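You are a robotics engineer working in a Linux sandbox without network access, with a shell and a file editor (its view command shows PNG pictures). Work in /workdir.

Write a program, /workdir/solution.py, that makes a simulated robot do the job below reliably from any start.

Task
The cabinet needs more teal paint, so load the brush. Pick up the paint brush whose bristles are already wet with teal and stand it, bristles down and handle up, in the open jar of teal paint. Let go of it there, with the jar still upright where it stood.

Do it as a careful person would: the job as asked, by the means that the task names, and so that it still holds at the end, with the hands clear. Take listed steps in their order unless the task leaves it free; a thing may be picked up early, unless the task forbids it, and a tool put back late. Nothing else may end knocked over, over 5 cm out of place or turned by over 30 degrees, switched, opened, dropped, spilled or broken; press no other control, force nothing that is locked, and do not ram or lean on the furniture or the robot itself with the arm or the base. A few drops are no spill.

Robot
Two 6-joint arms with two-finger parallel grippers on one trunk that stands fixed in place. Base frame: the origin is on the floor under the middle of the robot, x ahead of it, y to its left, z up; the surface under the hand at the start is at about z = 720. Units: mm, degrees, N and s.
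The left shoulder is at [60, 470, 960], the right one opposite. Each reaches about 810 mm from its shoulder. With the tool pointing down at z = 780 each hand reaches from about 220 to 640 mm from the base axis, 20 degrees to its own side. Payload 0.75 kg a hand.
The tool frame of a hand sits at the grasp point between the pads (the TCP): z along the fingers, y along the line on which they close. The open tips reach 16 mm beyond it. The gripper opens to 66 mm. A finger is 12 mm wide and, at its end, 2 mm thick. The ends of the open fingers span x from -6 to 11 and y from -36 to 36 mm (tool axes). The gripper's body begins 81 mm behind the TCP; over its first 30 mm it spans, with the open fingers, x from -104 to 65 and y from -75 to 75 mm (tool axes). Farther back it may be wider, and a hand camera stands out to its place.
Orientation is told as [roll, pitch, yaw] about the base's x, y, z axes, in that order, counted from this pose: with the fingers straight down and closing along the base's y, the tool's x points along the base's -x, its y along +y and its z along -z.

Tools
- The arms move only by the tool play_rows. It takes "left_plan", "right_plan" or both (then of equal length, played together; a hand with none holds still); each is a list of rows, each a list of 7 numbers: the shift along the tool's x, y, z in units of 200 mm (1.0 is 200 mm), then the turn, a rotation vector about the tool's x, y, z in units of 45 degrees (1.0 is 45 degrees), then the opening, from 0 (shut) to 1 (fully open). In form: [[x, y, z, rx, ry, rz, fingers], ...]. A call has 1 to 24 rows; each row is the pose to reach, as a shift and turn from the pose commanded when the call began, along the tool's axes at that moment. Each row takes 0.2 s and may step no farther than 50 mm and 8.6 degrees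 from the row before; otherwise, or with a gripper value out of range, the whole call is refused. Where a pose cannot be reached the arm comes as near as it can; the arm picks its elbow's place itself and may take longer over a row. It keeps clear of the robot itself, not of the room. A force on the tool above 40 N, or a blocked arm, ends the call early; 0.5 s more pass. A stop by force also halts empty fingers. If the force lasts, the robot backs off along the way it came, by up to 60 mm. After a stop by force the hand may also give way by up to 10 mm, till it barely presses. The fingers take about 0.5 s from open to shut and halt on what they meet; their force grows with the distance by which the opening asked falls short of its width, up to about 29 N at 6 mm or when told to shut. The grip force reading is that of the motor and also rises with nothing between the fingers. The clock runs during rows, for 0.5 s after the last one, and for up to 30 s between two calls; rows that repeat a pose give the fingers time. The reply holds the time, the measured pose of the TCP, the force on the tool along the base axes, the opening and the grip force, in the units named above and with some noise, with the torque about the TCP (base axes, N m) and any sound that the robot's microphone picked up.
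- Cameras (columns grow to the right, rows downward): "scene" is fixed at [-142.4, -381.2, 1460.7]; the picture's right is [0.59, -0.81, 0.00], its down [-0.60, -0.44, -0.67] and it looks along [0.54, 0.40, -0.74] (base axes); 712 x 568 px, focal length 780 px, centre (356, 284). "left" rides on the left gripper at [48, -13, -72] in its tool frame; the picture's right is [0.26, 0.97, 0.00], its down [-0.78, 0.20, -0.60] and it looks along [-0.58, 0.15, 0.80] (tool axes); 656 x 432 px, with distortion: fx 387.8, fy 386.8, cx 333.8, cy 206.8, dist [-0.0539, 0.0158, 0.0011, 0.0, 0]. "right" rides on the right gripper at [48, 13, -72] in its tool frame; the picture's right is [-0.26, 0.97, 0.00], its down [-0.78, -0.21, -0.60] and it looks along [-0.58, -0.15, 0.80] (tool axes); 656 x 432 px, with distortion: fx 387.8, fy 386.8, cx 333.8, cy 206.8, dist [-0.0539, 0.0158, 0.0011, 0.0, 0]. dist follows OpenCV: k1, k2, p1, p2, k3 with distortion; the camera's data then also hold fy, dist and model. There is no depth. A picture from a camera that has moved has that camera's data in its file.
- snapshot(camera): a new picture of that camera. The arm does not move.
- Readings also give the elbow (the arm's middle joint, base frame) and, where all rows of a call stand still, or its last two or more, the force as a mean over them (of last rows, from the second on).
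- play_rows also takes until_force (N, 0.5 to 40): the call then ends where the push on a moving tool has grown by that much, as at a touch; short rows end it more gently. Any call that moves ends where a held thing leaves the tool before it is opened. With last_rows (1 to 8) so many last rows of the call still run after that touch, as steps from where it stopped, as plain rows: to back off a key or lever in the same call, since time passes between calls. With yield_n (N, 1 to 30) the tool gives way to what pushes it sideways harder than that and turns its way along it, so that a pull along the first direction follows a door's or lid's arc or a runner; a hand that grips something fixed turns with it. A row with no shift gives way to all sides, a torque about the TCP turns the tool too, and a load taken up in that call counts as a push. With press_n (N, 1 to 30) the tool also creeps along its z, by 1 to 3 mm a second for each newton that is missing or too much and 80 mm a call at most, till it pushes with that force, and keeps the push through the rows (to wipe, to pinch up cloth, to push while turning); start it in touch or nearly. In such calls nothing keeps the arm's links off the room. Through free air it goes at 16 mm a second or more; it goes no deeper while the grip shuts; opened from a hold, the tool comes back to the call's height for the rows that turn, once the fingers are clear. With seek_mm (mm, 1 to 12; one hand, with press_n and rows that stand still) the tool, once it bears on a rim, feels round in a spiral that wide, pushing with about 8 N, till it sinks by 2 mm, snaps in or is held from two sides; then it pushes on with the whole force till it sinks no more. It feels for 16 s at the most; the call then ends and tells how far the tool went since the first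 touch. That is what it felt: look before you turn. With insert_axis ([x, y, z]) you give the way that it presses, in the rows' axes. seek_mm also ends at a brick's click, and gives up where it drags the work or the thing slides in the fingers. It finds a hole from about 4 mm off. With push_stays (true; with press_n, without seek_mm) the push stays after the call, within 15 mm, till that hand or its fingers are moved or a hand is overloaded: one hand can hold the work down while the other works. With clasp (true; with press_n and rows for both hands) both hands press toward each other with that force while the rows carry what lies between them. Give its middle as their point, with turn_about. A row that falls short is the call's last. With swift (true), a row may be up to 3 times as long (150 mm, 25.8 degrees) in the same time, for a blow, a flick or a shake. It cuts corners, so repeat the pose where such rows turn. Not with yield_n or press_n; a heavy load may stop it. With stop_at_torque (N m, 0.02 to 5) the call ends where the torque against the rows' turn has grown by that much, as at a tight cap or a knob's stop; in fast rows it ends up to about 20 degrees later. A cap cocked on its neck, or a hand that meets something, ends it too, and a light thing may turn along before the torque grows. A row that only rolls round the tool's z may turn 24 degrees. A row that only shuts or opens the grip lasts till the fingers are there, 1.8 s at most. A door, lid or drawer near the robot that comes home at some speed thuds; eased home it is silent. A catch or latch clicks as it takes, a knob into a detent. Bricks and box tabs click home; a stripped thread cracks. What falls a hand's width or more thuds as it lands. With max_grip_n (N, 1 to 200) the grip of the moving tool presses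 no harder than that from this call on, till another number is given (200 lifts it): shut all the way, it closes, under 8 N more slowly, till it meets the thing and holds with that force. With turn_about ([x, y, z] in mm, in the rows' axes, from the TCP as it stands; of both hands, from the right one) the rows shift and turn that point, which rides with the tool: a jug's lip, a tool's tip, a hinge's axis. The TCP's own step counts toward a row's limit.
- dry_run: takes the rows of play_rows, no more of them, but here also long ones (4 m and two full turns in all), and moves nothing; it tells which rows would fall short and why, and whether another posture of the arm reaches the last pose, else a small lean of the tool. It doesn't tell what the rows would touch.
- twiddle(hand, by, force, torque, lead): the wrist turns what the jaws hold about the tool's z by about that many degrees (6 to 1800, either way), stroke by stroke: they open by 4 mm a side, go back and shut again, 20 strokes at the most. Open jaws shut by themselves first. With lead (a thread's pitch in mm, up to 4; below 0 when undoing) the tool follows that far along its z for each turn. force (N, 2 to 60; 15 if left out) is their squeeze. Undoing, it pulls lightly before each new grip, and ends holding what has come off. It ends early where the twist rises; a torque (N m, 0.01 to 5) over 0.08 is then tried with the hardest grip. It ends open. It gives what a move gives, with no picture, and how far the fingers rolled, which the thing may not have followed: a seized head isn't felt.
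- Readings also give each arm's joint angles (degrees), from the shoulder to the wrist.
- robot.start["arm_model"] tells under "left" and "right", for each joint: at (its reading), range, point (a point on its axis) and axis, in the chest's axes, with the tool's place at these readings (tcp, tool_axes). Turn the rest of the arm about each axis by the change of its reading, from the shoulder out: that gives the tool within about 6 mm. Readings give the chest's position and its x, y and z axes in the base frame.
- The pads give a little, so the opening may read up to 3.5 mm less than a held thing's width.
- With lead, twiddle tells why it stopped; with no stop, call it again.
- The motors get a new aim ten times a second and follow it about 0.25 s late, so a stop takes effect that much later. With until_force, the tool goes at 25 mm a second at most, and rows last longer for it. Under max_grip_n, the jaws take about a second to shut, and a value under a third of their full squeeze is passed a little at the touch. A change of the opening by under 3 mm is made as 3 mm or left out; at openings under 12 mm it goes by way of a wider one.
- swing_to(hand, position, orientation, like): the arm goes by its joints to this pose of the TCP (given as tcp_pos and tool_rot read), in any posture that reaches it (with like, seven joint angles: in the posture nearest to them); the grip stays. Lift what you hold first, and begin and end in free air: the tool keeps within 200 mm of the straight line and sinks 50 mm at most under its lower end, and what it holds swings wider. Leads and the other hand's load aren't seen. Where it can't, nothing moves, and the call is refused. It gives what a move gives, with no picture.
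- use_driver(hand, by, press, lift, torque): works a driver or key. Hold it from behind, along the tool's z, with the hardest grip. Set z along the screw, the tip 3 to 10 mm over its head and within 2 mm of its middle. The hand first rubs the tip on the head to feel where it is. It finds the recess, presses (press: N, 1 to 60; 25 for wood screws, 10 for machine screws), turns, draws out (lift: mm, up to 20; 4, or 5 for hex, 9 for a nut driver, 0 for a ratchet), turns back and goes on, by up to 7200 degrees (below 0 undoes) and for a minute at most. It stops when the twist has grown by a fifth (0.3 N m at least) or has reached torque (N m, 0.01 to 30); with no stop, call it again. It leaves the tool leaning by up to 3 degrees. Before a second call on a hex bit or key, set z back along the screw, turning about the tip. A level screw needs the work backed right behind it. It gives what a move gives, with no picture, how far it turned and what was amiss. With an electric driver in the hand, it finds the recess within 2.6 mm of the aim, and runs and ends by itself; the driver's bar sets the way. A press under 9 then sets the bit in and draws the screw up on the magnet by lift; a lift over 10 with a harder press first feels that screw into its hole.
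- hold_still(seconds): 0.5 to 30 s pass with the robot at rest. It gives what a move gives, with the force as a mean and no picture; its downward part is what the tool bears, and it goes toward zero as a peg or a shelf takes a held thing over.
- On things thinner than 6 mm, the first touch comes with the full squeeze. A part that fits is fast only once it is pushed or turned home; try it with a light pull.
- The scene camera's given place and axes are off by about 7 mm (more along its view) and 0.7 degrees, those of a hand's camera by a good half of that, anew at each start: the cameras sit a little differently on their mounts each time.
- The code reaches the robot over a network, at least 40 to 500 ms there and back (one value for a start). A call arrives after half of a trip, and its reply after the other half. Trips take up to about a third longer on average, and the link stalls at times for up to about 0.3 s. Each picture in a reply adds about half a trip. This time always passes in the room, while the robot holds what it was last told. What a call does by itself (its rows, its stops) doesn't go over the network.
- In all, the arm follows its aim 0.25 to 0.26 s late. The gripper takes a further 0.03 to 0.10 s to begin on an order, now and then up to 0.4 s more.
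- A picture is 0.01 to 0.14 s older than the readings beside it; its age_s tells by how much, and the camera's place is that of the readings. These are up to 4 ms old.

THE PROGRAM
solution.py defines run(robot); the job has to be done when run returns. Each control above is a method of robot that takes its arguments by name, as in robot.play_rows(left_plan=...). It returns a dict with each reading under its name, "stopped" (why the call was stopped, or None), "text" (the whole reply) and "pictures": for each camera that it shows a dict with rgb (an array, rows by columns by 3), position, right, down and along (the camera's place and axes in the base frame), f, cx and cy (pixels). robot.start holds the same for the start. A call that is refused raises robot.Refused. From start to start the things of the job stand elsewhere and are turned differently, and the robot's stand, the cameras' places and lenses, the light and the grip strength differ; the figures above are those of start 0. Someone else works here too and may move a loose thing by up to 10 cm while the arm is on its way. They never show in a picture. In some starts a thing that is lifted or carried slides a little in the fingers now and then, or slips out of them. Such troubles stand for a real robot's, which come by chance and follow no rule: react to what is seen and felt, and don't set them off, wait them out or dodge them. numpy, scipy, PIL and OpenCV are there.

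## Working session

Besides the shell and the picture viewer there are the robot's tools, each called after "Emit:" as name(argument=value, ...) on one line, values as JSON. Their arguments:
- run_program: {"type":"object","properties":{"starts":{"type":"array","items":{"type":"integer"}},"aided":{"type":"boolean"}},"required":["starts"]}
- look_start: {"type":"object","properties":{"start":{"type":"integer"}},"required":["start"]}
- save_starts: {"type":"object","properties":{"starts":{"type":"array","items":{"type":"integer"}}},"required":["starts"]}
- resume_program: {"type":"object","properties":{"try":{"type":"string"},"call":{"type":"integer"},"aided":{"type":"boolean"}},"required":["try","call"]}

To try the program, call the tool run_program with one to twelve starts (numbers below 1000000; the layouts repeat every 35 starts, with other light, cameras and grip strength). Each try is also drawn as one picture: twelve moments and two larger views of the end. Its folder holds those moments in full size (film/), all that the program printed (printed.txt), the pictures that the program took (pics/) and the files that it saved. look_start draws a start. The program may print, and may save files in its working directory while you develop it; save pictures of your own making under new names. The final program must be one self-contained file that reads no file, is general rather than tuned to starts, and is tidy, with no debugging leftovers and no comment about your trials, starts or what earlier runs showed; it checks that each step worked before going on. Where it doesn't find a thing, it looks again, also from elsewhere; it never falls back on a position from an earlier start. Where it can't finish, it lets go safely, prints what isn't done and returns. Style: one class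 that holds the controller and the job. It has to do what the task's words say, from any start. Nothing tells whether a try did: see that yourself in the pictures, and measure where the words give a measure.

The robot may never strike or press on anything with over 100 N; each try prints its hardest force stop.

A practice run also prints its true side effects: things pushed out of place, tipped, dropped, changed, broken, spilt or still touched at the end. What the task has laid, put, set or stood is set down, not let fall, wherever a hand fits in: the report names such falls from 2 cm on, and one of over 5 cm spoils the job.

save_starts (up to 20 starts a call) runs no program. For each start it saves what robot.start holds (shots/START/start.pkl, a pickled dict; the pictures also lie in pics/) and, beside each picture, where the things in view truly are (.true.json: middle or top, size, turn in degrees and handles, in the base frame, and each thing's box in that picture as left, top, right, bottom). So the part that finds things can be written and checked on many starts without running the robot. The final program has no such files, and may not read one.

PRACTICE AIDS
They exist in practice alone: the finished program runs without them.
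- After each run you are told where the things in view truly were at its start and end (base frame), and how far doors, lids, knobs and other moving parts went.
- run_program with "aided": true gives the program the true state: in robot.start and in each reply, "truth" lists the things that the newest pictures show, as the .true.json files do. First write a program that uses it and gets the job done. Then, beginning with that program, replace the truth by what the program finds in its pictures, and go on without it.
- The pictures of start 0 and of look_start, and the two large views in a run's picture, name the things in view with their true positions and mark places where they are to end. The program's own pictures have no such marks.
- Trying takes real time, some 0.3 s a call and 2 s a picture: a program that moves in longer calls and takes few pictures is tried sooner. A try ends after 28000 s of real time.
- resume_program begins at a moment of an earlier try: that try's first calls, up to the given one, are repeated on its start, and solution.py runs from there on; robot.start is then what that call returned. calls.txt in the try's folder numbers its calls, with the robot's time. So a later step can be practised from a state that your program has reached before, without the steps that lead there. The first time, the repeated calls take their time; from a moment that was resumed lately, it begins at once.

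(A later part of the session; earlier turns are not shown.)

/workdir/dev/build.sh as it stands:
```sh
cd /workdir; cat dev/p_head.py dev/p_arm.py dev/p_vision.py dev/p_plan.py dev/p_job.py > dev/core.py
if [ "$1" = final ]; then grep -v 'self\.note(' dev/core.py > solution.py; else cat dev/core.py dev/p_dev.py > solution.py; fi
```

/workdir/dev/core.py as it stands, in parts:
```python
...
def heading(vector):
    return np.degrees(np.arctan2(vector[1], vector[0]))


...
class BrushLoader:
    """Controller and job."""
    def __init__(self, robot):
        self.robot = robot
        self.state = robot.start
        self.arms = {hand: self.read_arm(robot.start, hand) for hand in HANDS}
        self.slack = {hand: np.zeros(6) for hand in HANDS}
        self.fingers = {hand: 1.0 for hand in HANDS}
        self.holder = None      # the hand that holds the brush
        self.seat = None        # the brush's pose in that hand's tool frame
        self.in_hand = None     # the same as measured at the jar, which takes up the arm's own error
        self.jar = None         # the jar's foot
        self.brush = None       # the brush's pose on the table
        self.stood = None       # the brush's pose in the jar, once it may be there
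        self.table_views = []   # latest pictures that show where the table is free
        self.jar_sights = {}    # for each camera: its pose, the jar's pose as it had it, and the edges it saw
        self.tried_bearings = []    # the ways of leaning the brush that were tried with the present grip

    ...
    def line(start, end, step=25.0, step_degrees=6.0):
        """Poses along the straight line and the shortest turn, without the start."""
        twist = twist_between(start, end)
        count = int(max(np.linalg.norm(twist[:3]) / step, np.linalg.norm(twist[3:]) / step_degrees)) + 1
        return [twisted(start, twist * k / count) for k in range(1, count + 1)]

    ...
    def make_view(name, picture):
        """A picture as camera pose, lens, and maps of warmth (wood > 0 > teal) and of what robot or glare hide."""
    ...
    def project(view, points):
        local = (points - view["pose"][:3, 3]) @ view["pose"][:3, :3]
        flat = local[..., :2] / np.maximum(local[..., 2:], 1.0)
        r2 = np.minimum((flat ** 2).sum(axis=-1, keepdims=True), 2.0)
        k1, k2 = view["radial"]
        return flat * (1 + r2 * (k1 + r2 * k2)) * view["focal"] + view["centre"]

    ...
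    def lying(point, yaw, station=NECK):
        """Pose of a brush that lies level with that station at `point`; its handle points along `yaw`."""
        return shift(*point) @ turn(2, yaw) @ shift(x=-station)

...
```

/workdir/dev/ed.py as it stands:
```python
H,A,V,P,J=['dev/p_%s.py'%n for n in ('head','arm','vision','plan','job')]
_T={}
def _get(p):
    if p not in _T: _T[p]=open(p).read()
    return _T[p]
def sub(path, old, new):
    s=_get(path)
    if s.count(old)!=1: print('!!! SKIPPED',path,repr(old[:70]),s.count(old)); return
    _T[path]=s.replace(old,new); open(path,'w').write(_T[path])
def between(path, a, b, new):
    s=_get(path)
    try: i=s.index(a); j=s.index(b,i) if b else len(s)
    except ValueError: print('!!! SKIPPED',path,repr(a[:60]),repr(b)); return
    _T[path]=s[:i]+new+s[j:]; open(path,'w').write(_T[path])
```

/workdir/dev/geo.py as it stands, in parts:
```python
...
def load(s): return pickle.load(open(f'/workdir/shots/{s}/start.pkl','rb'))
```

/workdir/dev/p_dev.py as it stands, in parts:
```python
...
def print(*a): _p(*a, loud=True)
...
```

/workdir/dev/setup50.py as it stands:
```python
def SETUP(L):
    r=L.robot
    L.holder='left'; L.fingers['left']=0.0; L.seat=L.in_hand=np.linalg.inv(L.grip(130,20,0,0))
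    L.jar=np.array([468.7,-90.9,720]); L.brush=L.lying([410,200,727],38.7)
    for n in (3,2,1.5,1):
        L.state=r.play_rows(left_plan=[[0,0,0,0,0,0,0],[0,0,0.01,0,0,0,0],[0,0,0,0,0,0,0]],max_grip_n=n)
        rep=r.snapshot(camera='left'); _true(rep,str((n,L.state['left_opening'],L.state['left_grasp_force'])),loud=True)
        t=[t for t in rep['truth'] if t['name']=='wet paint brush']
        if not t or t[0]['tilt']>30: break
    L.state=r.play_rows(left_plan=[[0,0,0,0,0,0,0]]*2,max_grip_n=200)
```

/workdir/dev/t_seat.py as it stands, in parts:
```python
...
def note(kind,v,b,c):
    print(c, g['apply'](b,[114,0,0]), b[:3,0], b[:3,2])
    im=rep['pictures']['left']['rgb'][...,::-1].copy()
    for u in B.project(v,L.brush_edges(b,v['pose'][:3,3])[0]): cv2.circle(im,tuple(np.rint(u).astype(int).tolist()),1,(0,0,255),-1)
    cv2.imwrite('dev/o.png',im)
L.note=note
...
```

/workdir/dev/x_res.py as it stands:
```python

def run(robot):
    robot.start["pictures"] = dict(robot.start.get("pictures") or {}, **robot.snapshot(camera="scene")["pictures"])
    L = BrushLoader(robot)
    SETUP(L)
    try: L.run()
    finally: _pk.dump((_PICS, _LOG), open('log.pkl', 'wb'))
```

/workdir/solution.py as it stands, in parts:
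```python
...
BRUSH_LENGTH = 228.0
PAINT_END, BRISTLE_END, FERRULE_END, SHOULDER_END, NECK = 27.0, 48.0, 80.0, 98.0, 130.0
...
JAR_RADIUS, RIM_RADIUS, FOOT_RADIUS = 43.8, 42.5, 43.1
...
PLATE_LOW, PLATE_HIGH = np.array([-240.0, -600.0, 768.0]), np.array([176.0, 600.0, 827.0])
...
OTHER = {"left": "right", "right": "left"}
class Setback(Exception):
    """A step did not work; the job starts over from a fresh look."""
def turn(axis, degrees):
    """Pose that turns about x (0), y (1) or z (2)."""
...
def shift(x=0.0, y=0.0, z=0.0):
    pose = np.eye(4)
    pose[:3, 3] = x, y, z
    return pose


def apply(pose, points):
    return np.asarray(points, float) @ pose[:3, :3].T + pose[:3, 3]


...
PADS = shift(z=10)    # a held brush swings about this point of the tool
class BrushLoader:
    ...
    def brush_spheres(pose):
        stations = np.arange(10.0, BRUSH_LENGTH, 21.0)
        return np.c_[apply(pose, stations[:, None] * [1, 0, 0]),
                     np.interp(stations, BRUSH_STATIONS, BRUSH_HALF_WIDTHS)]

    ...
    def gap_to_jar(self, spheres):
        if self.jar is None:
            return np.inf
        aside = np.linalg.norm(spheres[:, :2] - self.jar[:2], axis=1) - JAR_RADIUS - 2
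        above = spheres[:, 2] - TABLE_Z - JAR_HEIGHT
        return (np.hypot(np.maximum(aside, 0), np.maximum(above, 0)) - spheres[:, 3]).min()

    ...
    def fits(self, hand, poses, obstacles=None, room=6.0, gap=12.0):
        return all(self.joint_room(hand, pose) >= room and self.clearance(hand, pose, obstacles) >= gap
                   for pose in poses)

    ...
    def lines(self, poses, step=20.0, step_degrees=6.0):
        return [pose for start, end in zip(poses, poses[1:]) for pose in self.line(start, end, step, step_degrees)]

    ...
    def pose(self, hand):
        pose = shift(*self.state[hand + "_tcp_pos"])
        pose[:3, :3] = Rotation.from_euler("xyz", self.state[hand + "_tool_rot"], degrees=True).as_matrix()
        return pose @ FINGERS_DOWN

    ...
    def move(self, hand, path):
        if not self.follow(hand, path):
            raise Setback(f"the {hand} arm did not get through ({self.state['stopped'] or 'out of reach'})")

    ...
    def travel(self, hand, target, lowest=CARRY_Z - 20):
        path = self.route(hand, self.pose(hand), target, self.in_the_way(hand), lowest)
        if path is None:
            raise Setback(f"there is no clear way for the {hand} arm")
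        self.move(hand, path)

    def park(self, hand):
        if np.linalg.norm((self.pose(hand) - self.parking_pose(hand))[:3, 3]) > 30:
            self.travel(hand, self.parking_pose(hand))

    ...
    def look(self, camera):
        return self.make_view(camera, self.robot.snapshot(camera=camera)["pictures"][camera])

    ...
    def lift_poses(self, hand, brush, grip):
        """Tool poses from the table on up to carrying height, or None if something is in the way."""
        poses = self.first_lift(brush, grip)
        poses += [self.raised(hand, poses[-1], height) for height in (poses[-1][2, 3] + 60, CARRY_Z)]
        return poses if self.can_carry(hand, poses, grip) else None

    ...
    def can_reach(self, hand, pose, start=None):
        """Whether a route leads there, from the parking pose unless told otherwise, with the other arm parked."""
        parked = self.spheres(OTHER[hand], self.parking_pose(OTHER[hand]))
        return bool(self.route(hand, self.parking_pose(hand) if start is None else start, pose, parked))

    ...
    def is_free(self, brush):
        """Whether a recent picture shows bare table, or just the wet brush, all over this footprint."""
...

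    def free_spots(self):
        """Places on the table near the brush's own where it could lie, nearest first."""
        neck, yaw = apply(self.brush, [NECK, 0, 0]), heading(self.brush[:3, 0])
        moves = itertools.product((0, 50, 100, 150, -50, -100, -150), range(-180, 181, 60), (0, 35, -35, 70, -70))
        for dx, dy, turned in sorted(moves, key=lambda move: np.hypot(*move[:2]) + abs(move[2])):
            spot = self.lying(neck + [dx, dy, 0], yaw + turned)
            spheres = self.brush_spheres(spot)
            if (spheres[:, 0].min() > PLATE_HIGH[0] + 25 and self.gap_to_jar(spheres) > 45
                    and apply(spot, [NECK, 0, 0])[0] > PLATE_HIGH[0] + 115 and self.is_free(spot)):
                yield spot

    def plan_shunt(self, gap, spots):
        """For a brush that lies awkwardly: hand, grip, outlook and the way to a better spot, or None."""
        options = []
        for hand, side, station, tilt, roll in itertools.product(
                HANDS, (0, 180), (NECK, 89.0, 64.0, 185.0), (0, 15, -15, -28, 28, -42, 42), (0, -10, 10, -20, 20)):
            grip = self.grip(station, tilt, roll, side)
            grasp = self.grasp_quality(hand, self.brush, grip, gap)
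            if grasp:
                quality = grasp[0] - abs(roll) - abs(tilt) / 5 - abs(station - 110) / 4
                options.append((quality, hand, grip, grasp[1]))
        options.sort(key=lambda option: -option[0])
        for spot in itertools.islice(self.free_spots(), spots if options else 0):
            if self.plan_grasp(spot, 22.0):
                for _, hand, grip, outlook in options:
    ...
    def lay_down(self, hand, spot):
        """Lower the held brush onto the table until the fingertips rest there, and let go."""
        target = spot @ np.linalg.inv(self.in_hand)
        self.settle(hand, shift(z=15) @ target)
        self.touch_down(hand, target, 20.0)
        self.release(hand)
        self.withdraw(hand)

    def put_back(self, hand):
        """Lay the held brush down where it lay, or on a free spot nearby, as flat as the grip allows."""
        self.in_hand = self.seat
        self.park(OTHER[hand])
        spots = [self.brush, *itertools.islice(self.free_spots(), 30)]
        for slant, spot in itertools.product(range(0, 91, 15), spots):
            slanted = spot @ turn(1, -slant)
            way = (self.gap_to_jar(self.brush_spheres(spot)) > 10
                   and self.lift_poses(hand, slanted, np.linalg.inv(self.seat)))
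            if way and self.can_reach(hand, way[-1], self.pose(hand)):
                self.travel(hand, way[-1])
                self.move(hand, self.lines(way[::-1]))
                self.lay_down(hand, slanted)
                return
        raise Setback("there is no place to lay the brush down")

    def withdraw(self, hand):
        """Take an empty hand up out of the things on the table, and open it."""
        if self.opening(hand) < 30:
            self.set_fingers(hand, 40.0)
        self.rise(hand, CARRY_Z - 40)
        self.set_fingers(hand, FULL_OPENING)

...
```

```bash
cd /workdir; grep -v "^    \(brush\|jar\)" runs/025_start28/log.txt | cut -c1-220 | head -90
```

```text
    TRUE (3, 17.0, 5.2) [416.0, 206.0, 971.0] yaw -146.0 tilt 1 z [962.0, 981.0] jar [461.0, -87.0, 764.0]
    TRUE (2, 17.2, 1.7) [414.0, 205.0, 968.0] yaw -147.0 tilt 50 z [876.0, 1061.0] tip along 46.3 across 270.5 jar [461.0, -87.0, 764.0]
    TRUE  [414.0, 205.0, 969.0] yaw -147.0 tilt 50 z [877.0, 1061.0] tip along 46.3 across 270.5 jar [461.0, -87.0, 764.0]
    TRUE  [414.0, 205.0, 969.0] yaw -147.0 tilt 50 z [877.0, 1061.0] tip along 46.3 across 270.5 jar [461.0, -87.0, 764.0]
57.8 SEAT slight 0.32 best 0.36 change 16.1 centre [408.5 197.9 969.6] axis [59. 48. 64.]
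  63.1 mv l n18 to [467. -90. 982.] err [-1.5  0.   6.1] 0.4d F [-10.7, 18.7, 1.5] op 15.2  
  68.0 mv r n20 to [ 553. -322.  955.] err [-0.2 -0.8 -5.7] 0.5d F [3.7, -0.3, 6.0] op 66.0  
    TRUE  [467.0, -119.0, 973.0] yaw -28.0 tilt 138 z [890.0, 1056.0] tip along 64.4 across 25.4 jar [461.0, -87.0, 764.0]
  76.5 mv r n34 to [ 256. -214.  955.] err [-1.4  1.3  4.9] 0.7d F [-0.4, 0.1, 7.7] op 66.0  
    TRUE  [466.0, -120.0, 973.0] yaw -28.0 tilt 138 z [890.0, 1055.0] tip along 64.8 across 26.8 jar [461.0, -87.0, 764.0]
    TRUE  [466.0, -120.0, 973.0] yaw -28.0 tilt 138 z [890.0, 1055.0] tip along 64.8 across 26.8 jar [461.0, -87.0, 764.0]
76.5 JOINT ['right', 'right', 'scene'] agree 8 change [-3.8  0.8 -1.4 -0.1  1.3  2.2]
    held right#2 0.68 
    heldfit right#2 76.00 [ 461.8 -113.1  985.5]
    held right#3 0.20 [ 479.3 -114.7  980.5]
    held scene#4 0.31 [ 477.1 -103.7  987.8]
    heldfit scene#4 59.00 [ 477.2 -105.8  980.8]
76.5 JOINT ['right', 'scene'] agree 125 change [  2.2 -19.5   1.9  -4.6 -52.   -2.8]
76.5 JOINT ['right', 'right', 'scene'] agree 167 change [  2.4 -19.7   2.3  -5.6 -51.5  -4. ]
Setback: the brush has swung in the fingers.
  81.7 mv r n11 to [ 310. -423. 1080.] err [-0.9  1.7  1. ] 0.6d F [-10.8, -0.8, -8.8] op 66.0  
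    TRUE  [466.0, -120.0, 973.0] yaw -28.0 tilt 138 z [890.0, 1055.0] tip along 64.8 across 26.8 jar [461.0, -87.0, 764.0]
    TRUE  [466.0, -120.0, 972.0] yaw -28.0 tilt 138 z [890.0, 1055.0] tip along 64.8 across 26.8 jar [461.0, -87.0, 764.0]
81.7 SEAT slight 0.37 best 0.37 change 15.2 centre [475.4 -99.  965.7] axis [-59.  35.  73.]
  87.8 mv l n21 to [404. 195. 985.] err [0.3 2.7 3.2] 0.5d F [1.7, -1.0, 3.8] op 15.2  
  90.4 mv l n10 to [404. 195. 824.] err [-1.8 -1.4 -1.4] 0.3d F [2.4, -1.3, 3.9] op 15.2  
  91.2 mv l n1 to [404. 195. 817.] err [-1.9 -0.8 -0.5] 0.3d F [-14.5, 5.6, 4.5] op 15.2  
  92.2 mv l n1 to [404. 195. 812.] err [0.8 0.1 1. ] 0.4d F [-14.4, 6.8, 4.8] op 15.2  
  93.0 mv l n1 to [404. 195. 808.] err [1.  0.  0.2] 0.4d F [-10.2, 4.8, 4.3] op 15.2  
  93.8 mv l n1 to [404. 195. 806.] err [ 0.3  0.  -0.1] 0.3d F [-7.2, 3.5, 4.6] op 15.2  
  94.6 mv l n1 to [404. 195. 802.] err [-0.4 -0.8 -0.2] 0.2d F [3.8, -2.1, 4.4] op 15.2  
  95.3 mv l n1 to [404. 195. 799.] err [-0.4  1.4 -0.8] 0.3d F [-3.9, 1.0, 5.1] op 15.2  
  96.1 mv l n1 to [404. 195. 795.] err [ 0.6 -0.4 -0.9] 0.2d F [-16.6, 6.2, 4.4] op 15.2  
  96.9 mv l n1 to [404. 195. 792.] err [-0.5  0.1 -0.1] 0.4d F [6.4, -0.8, 3.7] op 15.2  
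  97.7 mv l n1 to [404. 195. 788.] err [ 0.6 -0.4  0.4] 0.3d F [-16.4, 7.3, 4.6] op 15.2  
  98.5 mv l n1 to [404. 195. 786.] err [ 1.1 -0.3  0.6] 0.4d F [-8.9, 4.2, 4.7] op 15.2  
  99.3 mv l n1 to [404. 195. 783.] err [ 0.7 -0.5  1. ] 0.6d F [5.2, -1.5, 4.5] op 15.2  
  100.1 mv l n1 to [404. 195. 781.] err [-2.   0.6 -2.1] 0.7d F [-8.4, 2.8, 3.9] op 15.2  
  100.9 mv l n0 to [404. 195. 802.] err [ -2.    0.7 -22.7] 0.8d F [7.3, -3.0, 2.4] op 15.2  
  105.7 mv l n7 to [400. 196. 945.] err [0.1 2.3 3.7] 0.3d F [-3.0, 1.5, -8.0] op 44.2  
Setback: the hand cannot bring the brush into the jar with this grip.
  112.5 mv l n12 to [ 310.  423. 1080.] err [-2.1 -0.5  3.7] 0.9d F [11.3, -2.5, 8.5] op 66.0  
    TRUE  [108.0, 284.0, 17.0] yaw -3.0 tilt 90 z [-10.0, 45.0] tip along 371.9 across -352.0 jar [461.0, -87.0, 764.0]
    TRUE  [108.0, 284.0, 17.0] yaw -3.0 tilt 90 z [-10.0, 45.0] tip along 371.9 across -352.0 jar [461.0, -87.0, 764.0]
  117.4 mv r n14 to [ 255. -100. 1022.] err [-1.9  0.4 -1.6] 0.4d F [-11.2, -15.7, -6.6] op 66.0  
    TRUE  [108.0, 284.0, 17.0] yaw -3.0 tilt 90 z [-10.0, 45.0] tip along 371.9 across -352.0 jar [461.0, -87.0, 764.0]
  121.0 mv r n14 to [ 310. -423. 1080.] err [-1.2  0.5  4.5] 0.8d F [10.9, 3.8, 6.8] op 66.0  
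  124.4 mv l n14 to [ 255.  100. 1022.] err [ 0.6 -0.  -4.6] 1.3d F [-11.5, 16.2, -6.9] op 66.0  
    TRUE  [108.0, 284.0, 17.0] yaw -3.0 tilt 90 z [-10.0, 45.0] tip along 371.9 across -352.0 jar [461.0, -87.0, 764.0]
  128.1 mv l n14 to [ 310.  423. 1080.] err [-1.4 -2.3  5. ] 1.4d F [11.2, -2.3, 8.6] op 66.0  
  132.3 mv r n18 to [211. -29. 975.] err [-1.7  0.9 -2. ] 1.5d F [-5.8, -18.3, -5.3] op 66.0  
    TRUE  [108.0, 284.0, 17.0] yaw -3.0 tilt 90 z [-10.0, 45.0] tip along 371.9 across -352.0 jar [461.0, -87.0, 764.0]
  136.8 mv r n18 to [ 310. -423. 1080.] err [-4.2  0.9  7.1] 1.3d F [0.6, 0.1, -9.3] op 66.0  
  141.0 mv l n18 to [211.  29. 975.] err [-0.5  1.4 -4.8] 1.5d F [-5.1, 20.1, -5.7] op 66.0  
    TRUE  [108.0, 284.0, 17.0] yaw -3.0 tilt 90 z [-10.0, 45.0] tip along 371.9 across -352.0 jar [461.0, -87.0, 764.0]
  145.4 mv l n18 to [ 310.  423. 1080.] err [-0.5 -0.5  3.9] 1.4d F [0.0, 0.1, -10.4] op 66.0  
  147.4 mv r n7 to [ 255. -290. 1022.] err [ 3.4  1.  -5.3] 0.6d F [-10.2, -7.5, -5.0] op 66.0  
    TRUE  [108.0, 284.0, 17.0] yaw -3.0 tilt 90 z [-10.0, 45.0] tip along 371.9 across -352.0 jar [461.0, -87.0, 764.0]
  149.7 mv r n7 to [ 310. -423. 1080.] err [-2.2  0.1  3.5] 0.5d F [1.4, 1.7, -7.0] op 66.0  
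  151.7 mv l n7 to [ 255.  290. 1022.] err [ 2.4 -1.6 -3.5] 1.2d F [-10.2, 7.8, -7.7] op 66.0  
    TRUE  [108.0, 284.0, 17.0] yaw -3.0 tilt 90 z [-10.0, 45.0] tip along 371.9 across -352.0 jar [461.0, -87.0, 764.0]
  154.0 mv l n7 to [ 310.  423. 1080.] err [-2.6  0.1  4.8] 1.3d F [-0.6, -0.6, -7.9] op 66.0  
  157.6 mv r n15 to [ 317. -100.  975.] err [-5.7  2.  -7. ] 1.7d F [-10.3, -15.8, -4.2] op 66.0  
    TRUE  [108.0, 284.0, 17.0] yaw -3.0 tilt 90 z [-10.0, 45.0] tip along 371.9 across -352.0 jar [461.0, -87.0, 764.0]
  161.4 mv r n15 to [ 310. -423. 1080.] err [-2.  -0.6  5.5] 1.3d F [2.0, 1.3, -8.1] op 66.0  
  165.1 mv l n15 to [317. 100. 975.] err [-3.8 -0.5 -9.9] 1.9d F [-11.5, 16.1, -6.4] op 66.0  
    TRUE   jar [461.0, -87.0, 764.0]
  168.9 mv l n15 to [ 310.  423. 1080.] err [-3.3 -1.4  6.1] 1.1d F [-0.9, -0.1, -9.1] op 66.0  
  173.2 mv r n18 to [371. -29. 975.] err [ -3.7   1.6 -10.9] 1.7d F [-16.5, -24.4, -7.9] op 66.0  
    TRUE  [108.0, 284.0, 17.0] yaw -3.0 tilt 90 z [-10.0, 45.0] tip along 371.9 across -352.0 jar [461.0, -87.0, 764.0]
  177.6 mv r n18 to [ 310. -423. 1080.] err [ 0.6 -0.5  6.5] 0.9d F [12.5, 3.0, 5.2] op 66.0  
  181.8 mv l n18 to [371.  29. 975.] err [ -0.2  -0.2 -11.6] 1.7d F [-17.8, 26.4, -7.9] op 66.0  
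    TRUE  [108.0, 284.0, 17.0] yaw -3.0 tilt 90 z [-10.0, 45.0] tip along 371.9 across -352.0 jar [461.0, -87.0, 764.0]
  186.3 mv l n18 to [ 310.  423. 1080.] err [-3.7  0.1  7.9] 1.5d F [11.9, -2.4, 6.6] op 66.0  
  188.5 mv r n8 to [ 415. -290. 1022.] err [ 2.1  0.9 -4.2] 0.5d F [-17.2, -6.4, -6.6] op 66.0  
    TRUE   jar [461.0, -87.0, 764.0]
  191.1 mv r n8 to [ 310. -423. 1080.] err [ 0.2 -1.1  4.5] 1.0d F [12.7, 4.0, 6.6] op 66.0  
  193.3 mv l n8 to [ 415.  290. 1022.] err [ 1.7 -1.5 -7.3] 1.1d F [-17.3, 7.7, -7.0] op 66.0  
    TRUE  [108.0, 284.0, 17.0] yaw -3.0 tilt 90 z [-10.0, 45.0] tip along 371.9 across -352.0 jar [461.0, -87.0, 764.0]
  195.7 mv l n8 to [ 310.  423. 1080.] err [-0.6  0.4  5.5] 1.2d F [10.3, -3.1, 8.9] op 66.0  
  199.4 mv r n15 to [ 155. -100. 1022.] err [ 1.2  1.4 -0.6] 1.0d F [-6.0, -13.3, -3.3] op 66.0  
    TRUE  [108.0, 284.0, 17.0] yaw -3.0 tilt 90 z [-10.0, 45.0] tip along 371.9 across -352.0 jar [461.0, -87.0, 764.0]
  203.2 mv r n15 to [ 310. -423. 1080.] err [-2.5  1.3  4.3] 1.0d F [0.7, 0.2, -6.7] op 66.0  
  206.8 mv l n15 to [ 155.  100. 1022.] err [ 1.6 -1.1 -1.6] 1.0d F [-6.2, 14.4, -6.7] op 66.0  
    TRUE   jar [461.0, -87.0, 764.0]
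  210.6 mv l n15 to [ 310.  423. 1080.] err [-1.6 -0.3  4. ] 0.9d F [0.5, -0.2, -7.4] op 66.0  
  215.2 mv r n20 to [111. -29. 975.] err [-4.5  1.4 -0.1] 1.6d F [-2.8, -17.0, -4.9] op 66.0  
    TRUE   jar [461.0, -87.0, 764.0]
  220.1 mv r n20 to [ 310. -423. 1080.] err [-1.1 -1.4  1.3] 0.6d F [-10.6, -2.2, -9.0] op 66.0  
  224.7 mv l n20 to [111.  29. 975.] err [-4.1 -0.1 -2.8] 1.8d F [-2.0, 19.3, -5.5] op 66.0  
```

View /workdir/runs/025_start28/film.png

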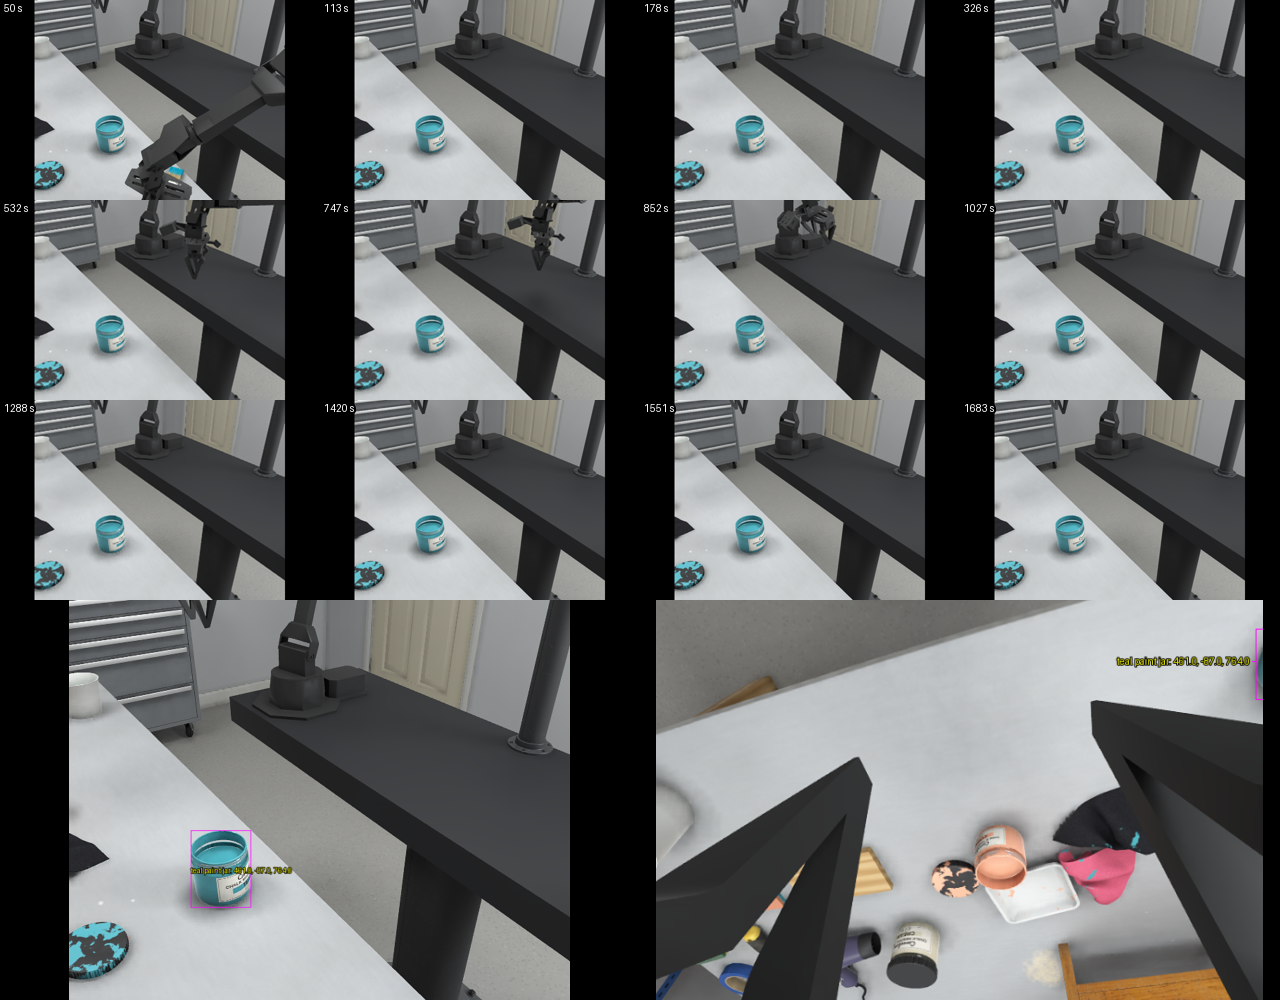

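```bash
cd /workdir; ls shots | wc -l; ls shots/28 shots/28/pics; cat > dev/edge.py <<'EOF'
import pickle, sys, numpy as np, cv2, json, glob
sys.path.insert(0,'dev')
import core as S
tiles=[]
for n in map(int,sys.argv[1:]):
    st=pickle.load(open(f'shots/{n}/start.pkl','rb'))
    pic=st['pictures']['scene']; v=S.BrushLoader.make_view('scene',pic)
    xs=np.arange(760,60,-2.5); ys=np.arange(550,-500,-2.5)
    P=np.stack(np.broadcast_arrays(xs[:,None],ys[None,:],720.0),-1)
    px=S.BrushLoader.project(v,P).astype(np.float32)
    im=cv2.remap(pic['rgb'],px[...,0],px[...,1],cv2.INTER_LINEAR)[...,::-1].copy()
    for x in (200,300,400):
        r=int((760-x)/2.5); cv2.line(im,(0,r),(12,r),(0,0,255),1); cv2.line(im,(im.shape[1]-12,r),(im.shape[1],r),(0,0,255),1)
        for c in range(0,im.shape[1],20): im[r,c]=(0,0,255)
    cv2.putText(im,str(n),(4,18),0,0.6,(0,255,255),2)
    tiles.append(im)
while len(tiles)%4: tiles.append(0*tiles[0])
cv2.imwrite('dev/o.png',np.vstack([np.hstack(tiles[k:k+4]) for k in range(0,len(tiles),4)]))
EOF
python3 dev/edge.py 28 0 1 2 3 4 5 6 7 8 9 10 11 12 13 14
```

```text
35
shots/28:
pics
start.pkl

shots/28/pics:
000_left.json
000_left.png
000_left.true.json
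000_right.json
000_right.png
000_right.true.json
000_scene.json
000_scene.png
000_scene.true.json
```

View /workdir/dev/o.png

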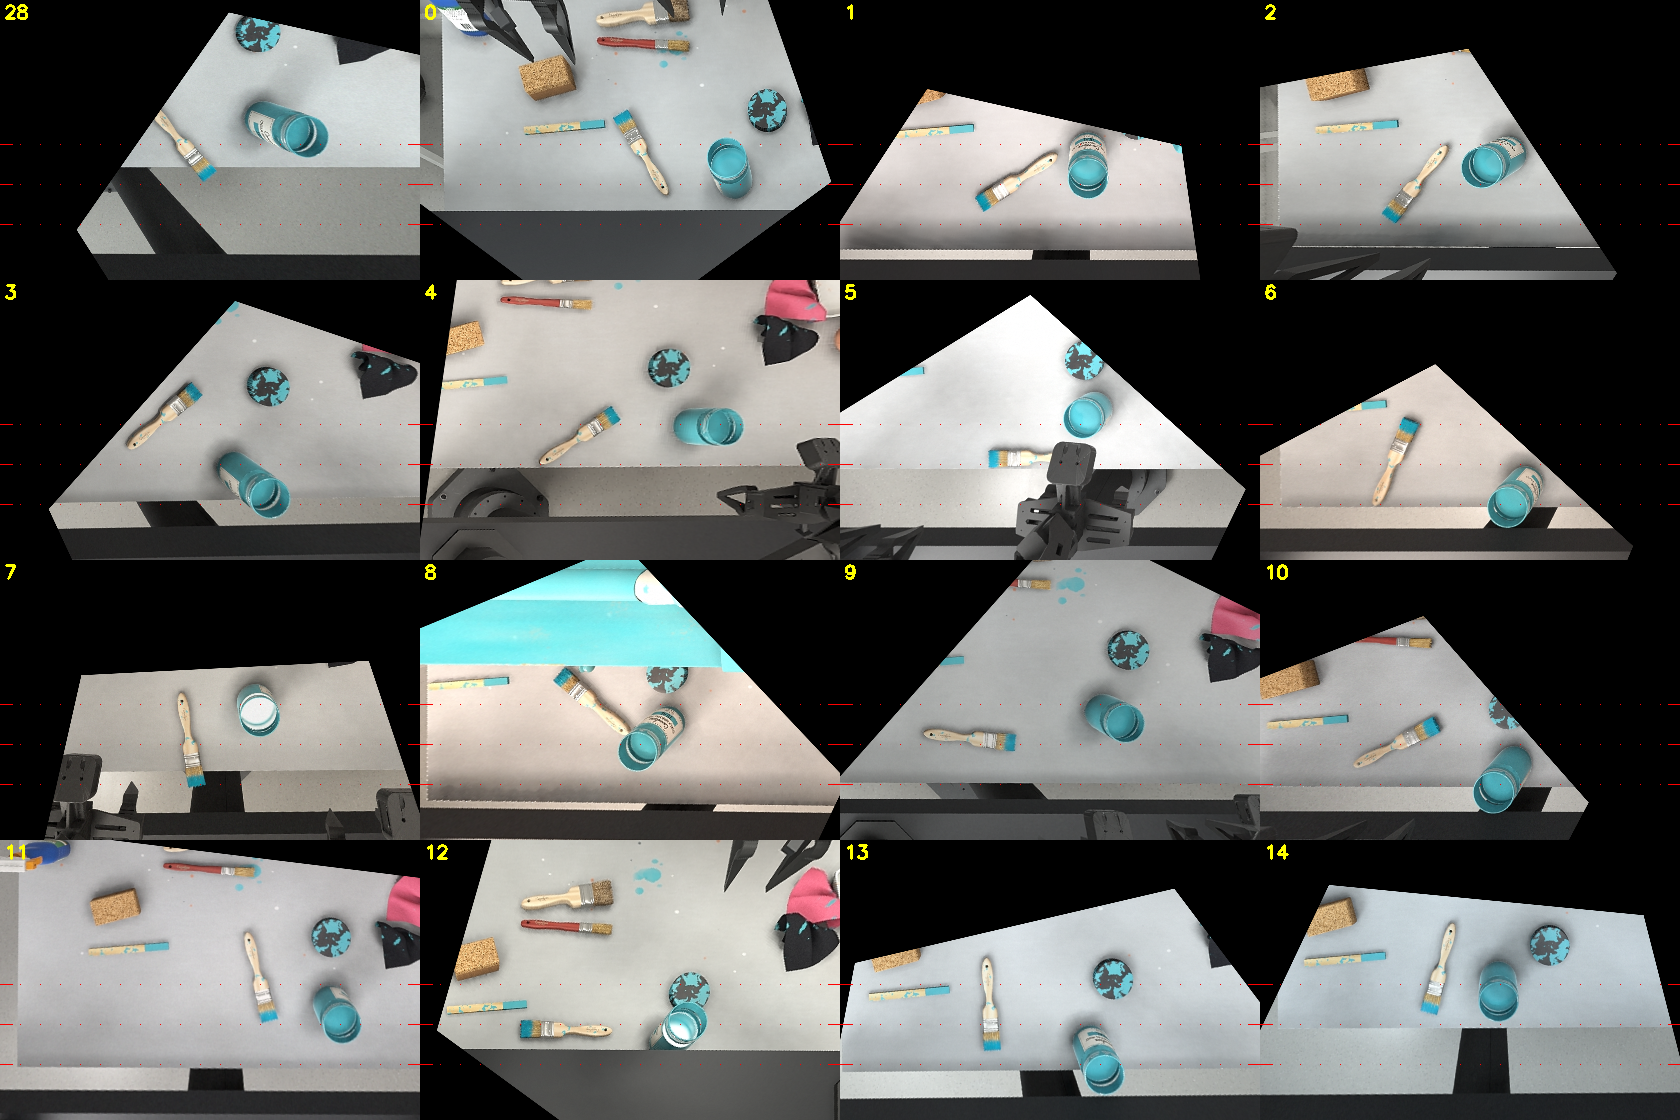

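```bash
cd /workdir; cat > dev/tmp.py <<'EOF'
exec(open('dev/ed.py').read())
sub(P,'''    def free_spots(self):
''','''    def is_borne(self, brush, stations):
        """Whether these stations lie no nearer than jar or brush did; the table's near edge is hard to see."""
        edge = min(self.jar[0] - JAR_RADIUS, apply(self.brush, [BRUSH_LENGTH / 2, 0, 0])[0])
        return apply(brush, np.outer(stations, [1, 0, 0]))[:, 0].min() > edge

    def free_spots(self):
''')
sub(P,'''                    and apply(spot, [NECK, 0, 0])[0] > PLATE_HIGH[0] + 115 and self.is_free(spot)):
                yield spot
''','''                    and apply(spot, [NECK, 0, 0])[0] > PLATE_HIGH[0] + 115
                    and self.is_borne(spot, (BRISTLE_END, NECK)) and self.is_free(spot)):
                yield spot

    def way_down(self, hand, spot, slant):
        """Tool poses that set the held brush on its tips at a slant and fold it flat; None if they are not clear."""
        grip = np.linalg.inv(self.seat)
        pads, slanted = (grip @ PADS)[:3, 3], spot @ turn(1, -slant)
        arc = [apply(spot @ shift(x=-0.4 * angle) @ turn(1, -angle), pads) for angle in range(slant, -1, -5)]
        fold = [shift(*(point - apply(slanted, pads))) @ slanted @ grip for point in arc]
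        if (self.gap_to_jar(self.brush_spheres(spot)) < 10 or not self.fits(hand, fold, room=4.0, gap=5.0)
                or (slant and not self.is_borne(spot, [-0.4 * slant]))):
            return None
        lift = self.lift_poses(hand, fold[0] @ self.seat, grip)
        return lift and lift[::-1] + [shift(z=15) @ pose for pose in fold]
''')
between(J,'''    def put_back(self, hand):''','''    def withdraw(''','''    def put_back(self, hand):
        """Lay the held brush down flat where it lay, or on a free spot nearby."""
        self.in_hand = self.seat
        self.park(OTHER[hand])
        spots = [self.brush, *itertools.islice(self.free_spots(), 30)]
        for slant, spot in itertools.product(range(0, 91, 15), spots):
            way = self.way_down(hand, spot, slant)
            if way and self.can_reach(hand, way[0], self.pose(hand)):
                self.travel(hand, way[0])
                self.move(hand, self.lines(way))
                self.seat = self.in_hand = np.linalg.inv(shift(z=-15) @ way[-1]) @ spot
                self.lay_down(hand, spot)
                return
        raise Setback("there is no place to lay the brush down")

''')
EOF
python3 dev/tmp.py; sed -i 's/L.lying(\[410,200,727\],38.7)/L.lying([430,130,727],40); L.table_views=[L.look("scene")]/' dev/setup50.py; grep -n "PLAN\|GRASP" runs/021_start28/log.txt | head; sh dev/build.sh; cat dev/x_res.py dev/setup50.py >> solution.py; python3 -c "import solution"
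```

```text
6:0.0 PLAN left station 137 tilt 20 roll 0 side 0 to [440. 133. 985.] jar [468.7 -90.9 720. ] neck [434.6 128.9 727. ] yaw 40
42:32.3 PLAN left station 137 tilt 20 roll 0 side 0 to [430. 215. 985.] jar [468.5 -91.3 720. ] neck [424.9 210.3 727. ] yaw 39
57:39.6 GRASP neck [456.9 193.9 742. ] yaw 41.2
```

```bash
cd /workdir; sed -i 's/L.lying(\[430,130,727\],40)/L.lying([425,210,727],39)/' dev/setup50.py; sh dev/build.sh; cat dev/x_res.py dev/setup50.py >> solution.py; python3 -c "import solution"
```

```text
(no output)
```

Emit:
resume_program(try="021_start28", call=39, aided=true)

```text
start 28: the program ran to its end; ended at 107 s after 57 calls; force stops 0; side effects: brush is still touched; picture: runs/026_start28/film.png
truly, at the start (base frame, mm): wet paint brush middle [412.0, 121.0, 727.0], turned -140.0 degrees; teal paint jar middle [461.0, -87.0, 764.0], turned -140.0 degrees
truly, at the end (base frame, mm): wet paint brush middle [464.0, -119.0, 970.0], turned -27.0 degrees; teal paint jar middle [461.0, -87.0, 764.0], turned -140.0 degrees; teal paint jar lid middle [675.0, -70.0, 727.0], turned -90.0 degrees; black rag middle [670.0, -307.0, 734.0], its own corners [[695.0, -301.0, 721.0], [701.0, -246.0, 721.0], [593.0, -274.0, 721.0], [674.0, -405.0, 721.0]], 42% lying open
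truly, parts that move: mirror door turns from 0 (shut) to 120 (open) degrees: 0 at the start, 0 to 0 on the way, 0 at the end
    TRUE (3, 17.0, 5.2) [416.0, 206.0, 972.0] yaw -146.0 tilt 1 z [962.0, 981.0] jar [461.0, -87.0, 764.0]
    TRUE (2, 17.2, 1.7) [414.0, 205.0, 968.0] yaw -147.0 tilt 51 z [876.0, 1061.0] tip along 47.9 across 270.5 jar [461.0, -87.0, 764.0]
Setback: the brush has swung in the fingers.
Setback: there is no place to lay the brush down.
Setback: there is no place to lay the brush down.
Setback: there is no place to lay the brush down.
Setback: there is no place to lay the brush down.
Setback: there is no place to lay the brush down.
Setback: there is no place to lay the brush down.
Setback: there is no place to lay the brush down.
Setback: there is no place to lay the brush down.
Setback: there is no place to lay the brush down.
Setback: there is no place to lay the brush down.
Setback: there is no place to lay the brush down.
Setback: there is no place to lay the brush down.
Setback: there is no place to lay the brush down.
Setback: there is no place to lay the brush down.
Not done: the brush is not seen standing in the jar.
```

```bash
cd /workdir; cat > dev/t_pb.py <<'EOF'
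import pickle, sys, numpy as np, itertools, time
sys.path.insert(0,'dev')
import core as S
from core import *
S.BrushLoader.note=lambda *a:None
class R: pass
r=R(); r.start=pickle.load(open('shots/28/start.pkl','rb'))
L=BrushLoader(r)
pics,log=pickle.load(open('runs/021_start28/log.pkl','rb'))
print([c for c,_ in pics][:12])
L.jar=np.array([468.7,-90.9,720]); L.brush=L.lying([425,210,727],39)
L.table_views=[L.make_view(*pics[k]) for k in map(int,sys.argv[1:])]
L.seat=PADS@turn(1,-51)@np.linalg.inv(PADS)@np.linalg.inv(L.grip(130,20,0,0))
print((L.brush@L.grip(130,20,0,0)@L.seat)[:3,0])
spots=[L.brush,*itertools.islice(L.free_spots(),30)]
print(len(spots),[ (apply(s,[130,0,0]).round()[:2].tolist(),round(heading(s[:3,0]))) for s in spots])
for slant in range(0,91,15):
    print(slant,[int(bool(L.way_down('left',s,slant))) for s in spots])
EOF
python3 dev/t_pb.py 0;python3 dev/t_pb.py 0 1 2 3 4
```

```text
['scene', 'left', 'scene', 'left', 'left', 'scene', 'scene', 'right', 'left', 'left', 'scene', 'left']
[0.4890738  0.39604415 0.77714596]
2 [([425.0, 210.0], 39), ([575.0, 30.0], -31)]
0 [0, 0]
15 [0, 0]
30 [0, 0]
45 [0, 0]
60 [0, 0]
75 [0, 0]
90 [0, 0]
['scene', 'left', 'scene', 'left', 'left', 'scene', 'scene', 'right', 'left', 'left', 'scene', 'left']
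[0.4890738  0.39604415 0.77714596]
13 [([425.0, 210.0], 39), ([425.0, 210.0], 109), ([475.0, 150.0], 74), ([475.0, 210.0], 109), ([425.0, 150.0], 109), ([475.0, 150.0], 109), ([525.0, 150.0], 74), ([525.0, 150.0], 4), ([525.0, 210.0], -31), ([525.0, 150.0], 109), ([525.0, 90.0], 109), ([525.0, 30.0], -31), ([575.0, 30.0], -31)]
0 [0, 0, 0, 0, 0, 0, 0, 0, 0, 0, 0, 0, 0]
15 [0, 0, 0, 0, 0, 0, 0, 0, 0, 0, 0, 0, 0]
30 [0, 0, 0, 0, 0, 0, 0, 0, 0, 0, 0, 0, 0]
45 [0, 1, 1, 1, 1, 1, 1, 0, 0, 1, 1, 0, 0]
60 [0, 1, 1, 1, 1, 1, 1, 0, 0, 0, 0, 0, 0]
75 [0, 1, 0, 0, 0, 0, 0, 0, 0, 0, 0, 0, 0]
90 [0, 0, 0, 0, 0, 0, 0, 0, 0, 0, 0, 0, 0]
```

```bash
cd /workdir; python3 - <<'EOF'
s=open('dev/setup50.py').read()
s=s.replace('L.table_views=[L.look("scene")]','L.table_views=[L.look("scene")]; L.is_free=lambda b: BrushLoader.is_free(L,b) or (abs(apply(b,[130,0,0])[:2]-[450,180]).max()<40 and 60<heading(b[:3,0])<120)')
open('dev/setup50.py','w').write(s)
EOF
sh dev/build.sh; cat dev/x_res.py dev/setup50.py >> solution.py; python3 -c "import solution"
```

```text
(no output)
```

Emit:
resume_program(try="021_start28", call=39, aided=true)

```text
start 28: the program ran to its end; ended at 1591 s after 702 calls; force stops 0; side effects: none; picture: runs/027_start28/film.png
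truly, at the start (base frame, mm): wet paint brush middle [412.0, 121.0, 727.0], turned -140.0 degrees; teal paint jar middle [461.0, -87.0, 764.0], turned -140.0 degrees
truly, at the end (base frame, mm): wet paint brush middle [365.0, 251.0, 735.0], turned 10.0 degrees; teal paint jar middle [461.0, -87.0, 764.0], turned -140.0 degrees
truly, parts that move: mirror door turns from 0 (shut) to 120 (open) degrees: 0 at the start, 0 to 0 on the way, 0 at the end
    TRUE (3, 17.0, 5.2) [416.0, 206.0, 972.0] yaw -146.0 tilt 1 z [962.0, 981.0] jar [461.0, -87.0, 764.0]
    TRUE (2, 17.2, 1.7) [414.0, 205.0, 968.0] yaw -147.0 tilt 51 z [876.0, 1061.0] tip along 47.9 across 270.5 jar [461.0, -87.0, 764.0]
Setback: the brush has swung in the fingers.
Setback: the hand cannot bring the brush into the jar with this grip.
Setback: the brush slipped out of the fingers.
Setback: the wet brush was not found.
Setback: the wet brush was not found.
Setback: the wet brush was not found.
Setback: the wet brush was not found.
Setback: the wet brush was not found.
Setback: the wet brush was not found.
Setback: the wet brush was not found.
Setback: the wet brush was not found.
Setback: the wet brush was not found.
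Setback: the wet brush was not found.
Setback: the wet brush was not found.
Not done: the brush is not seen standing in the jar.
```

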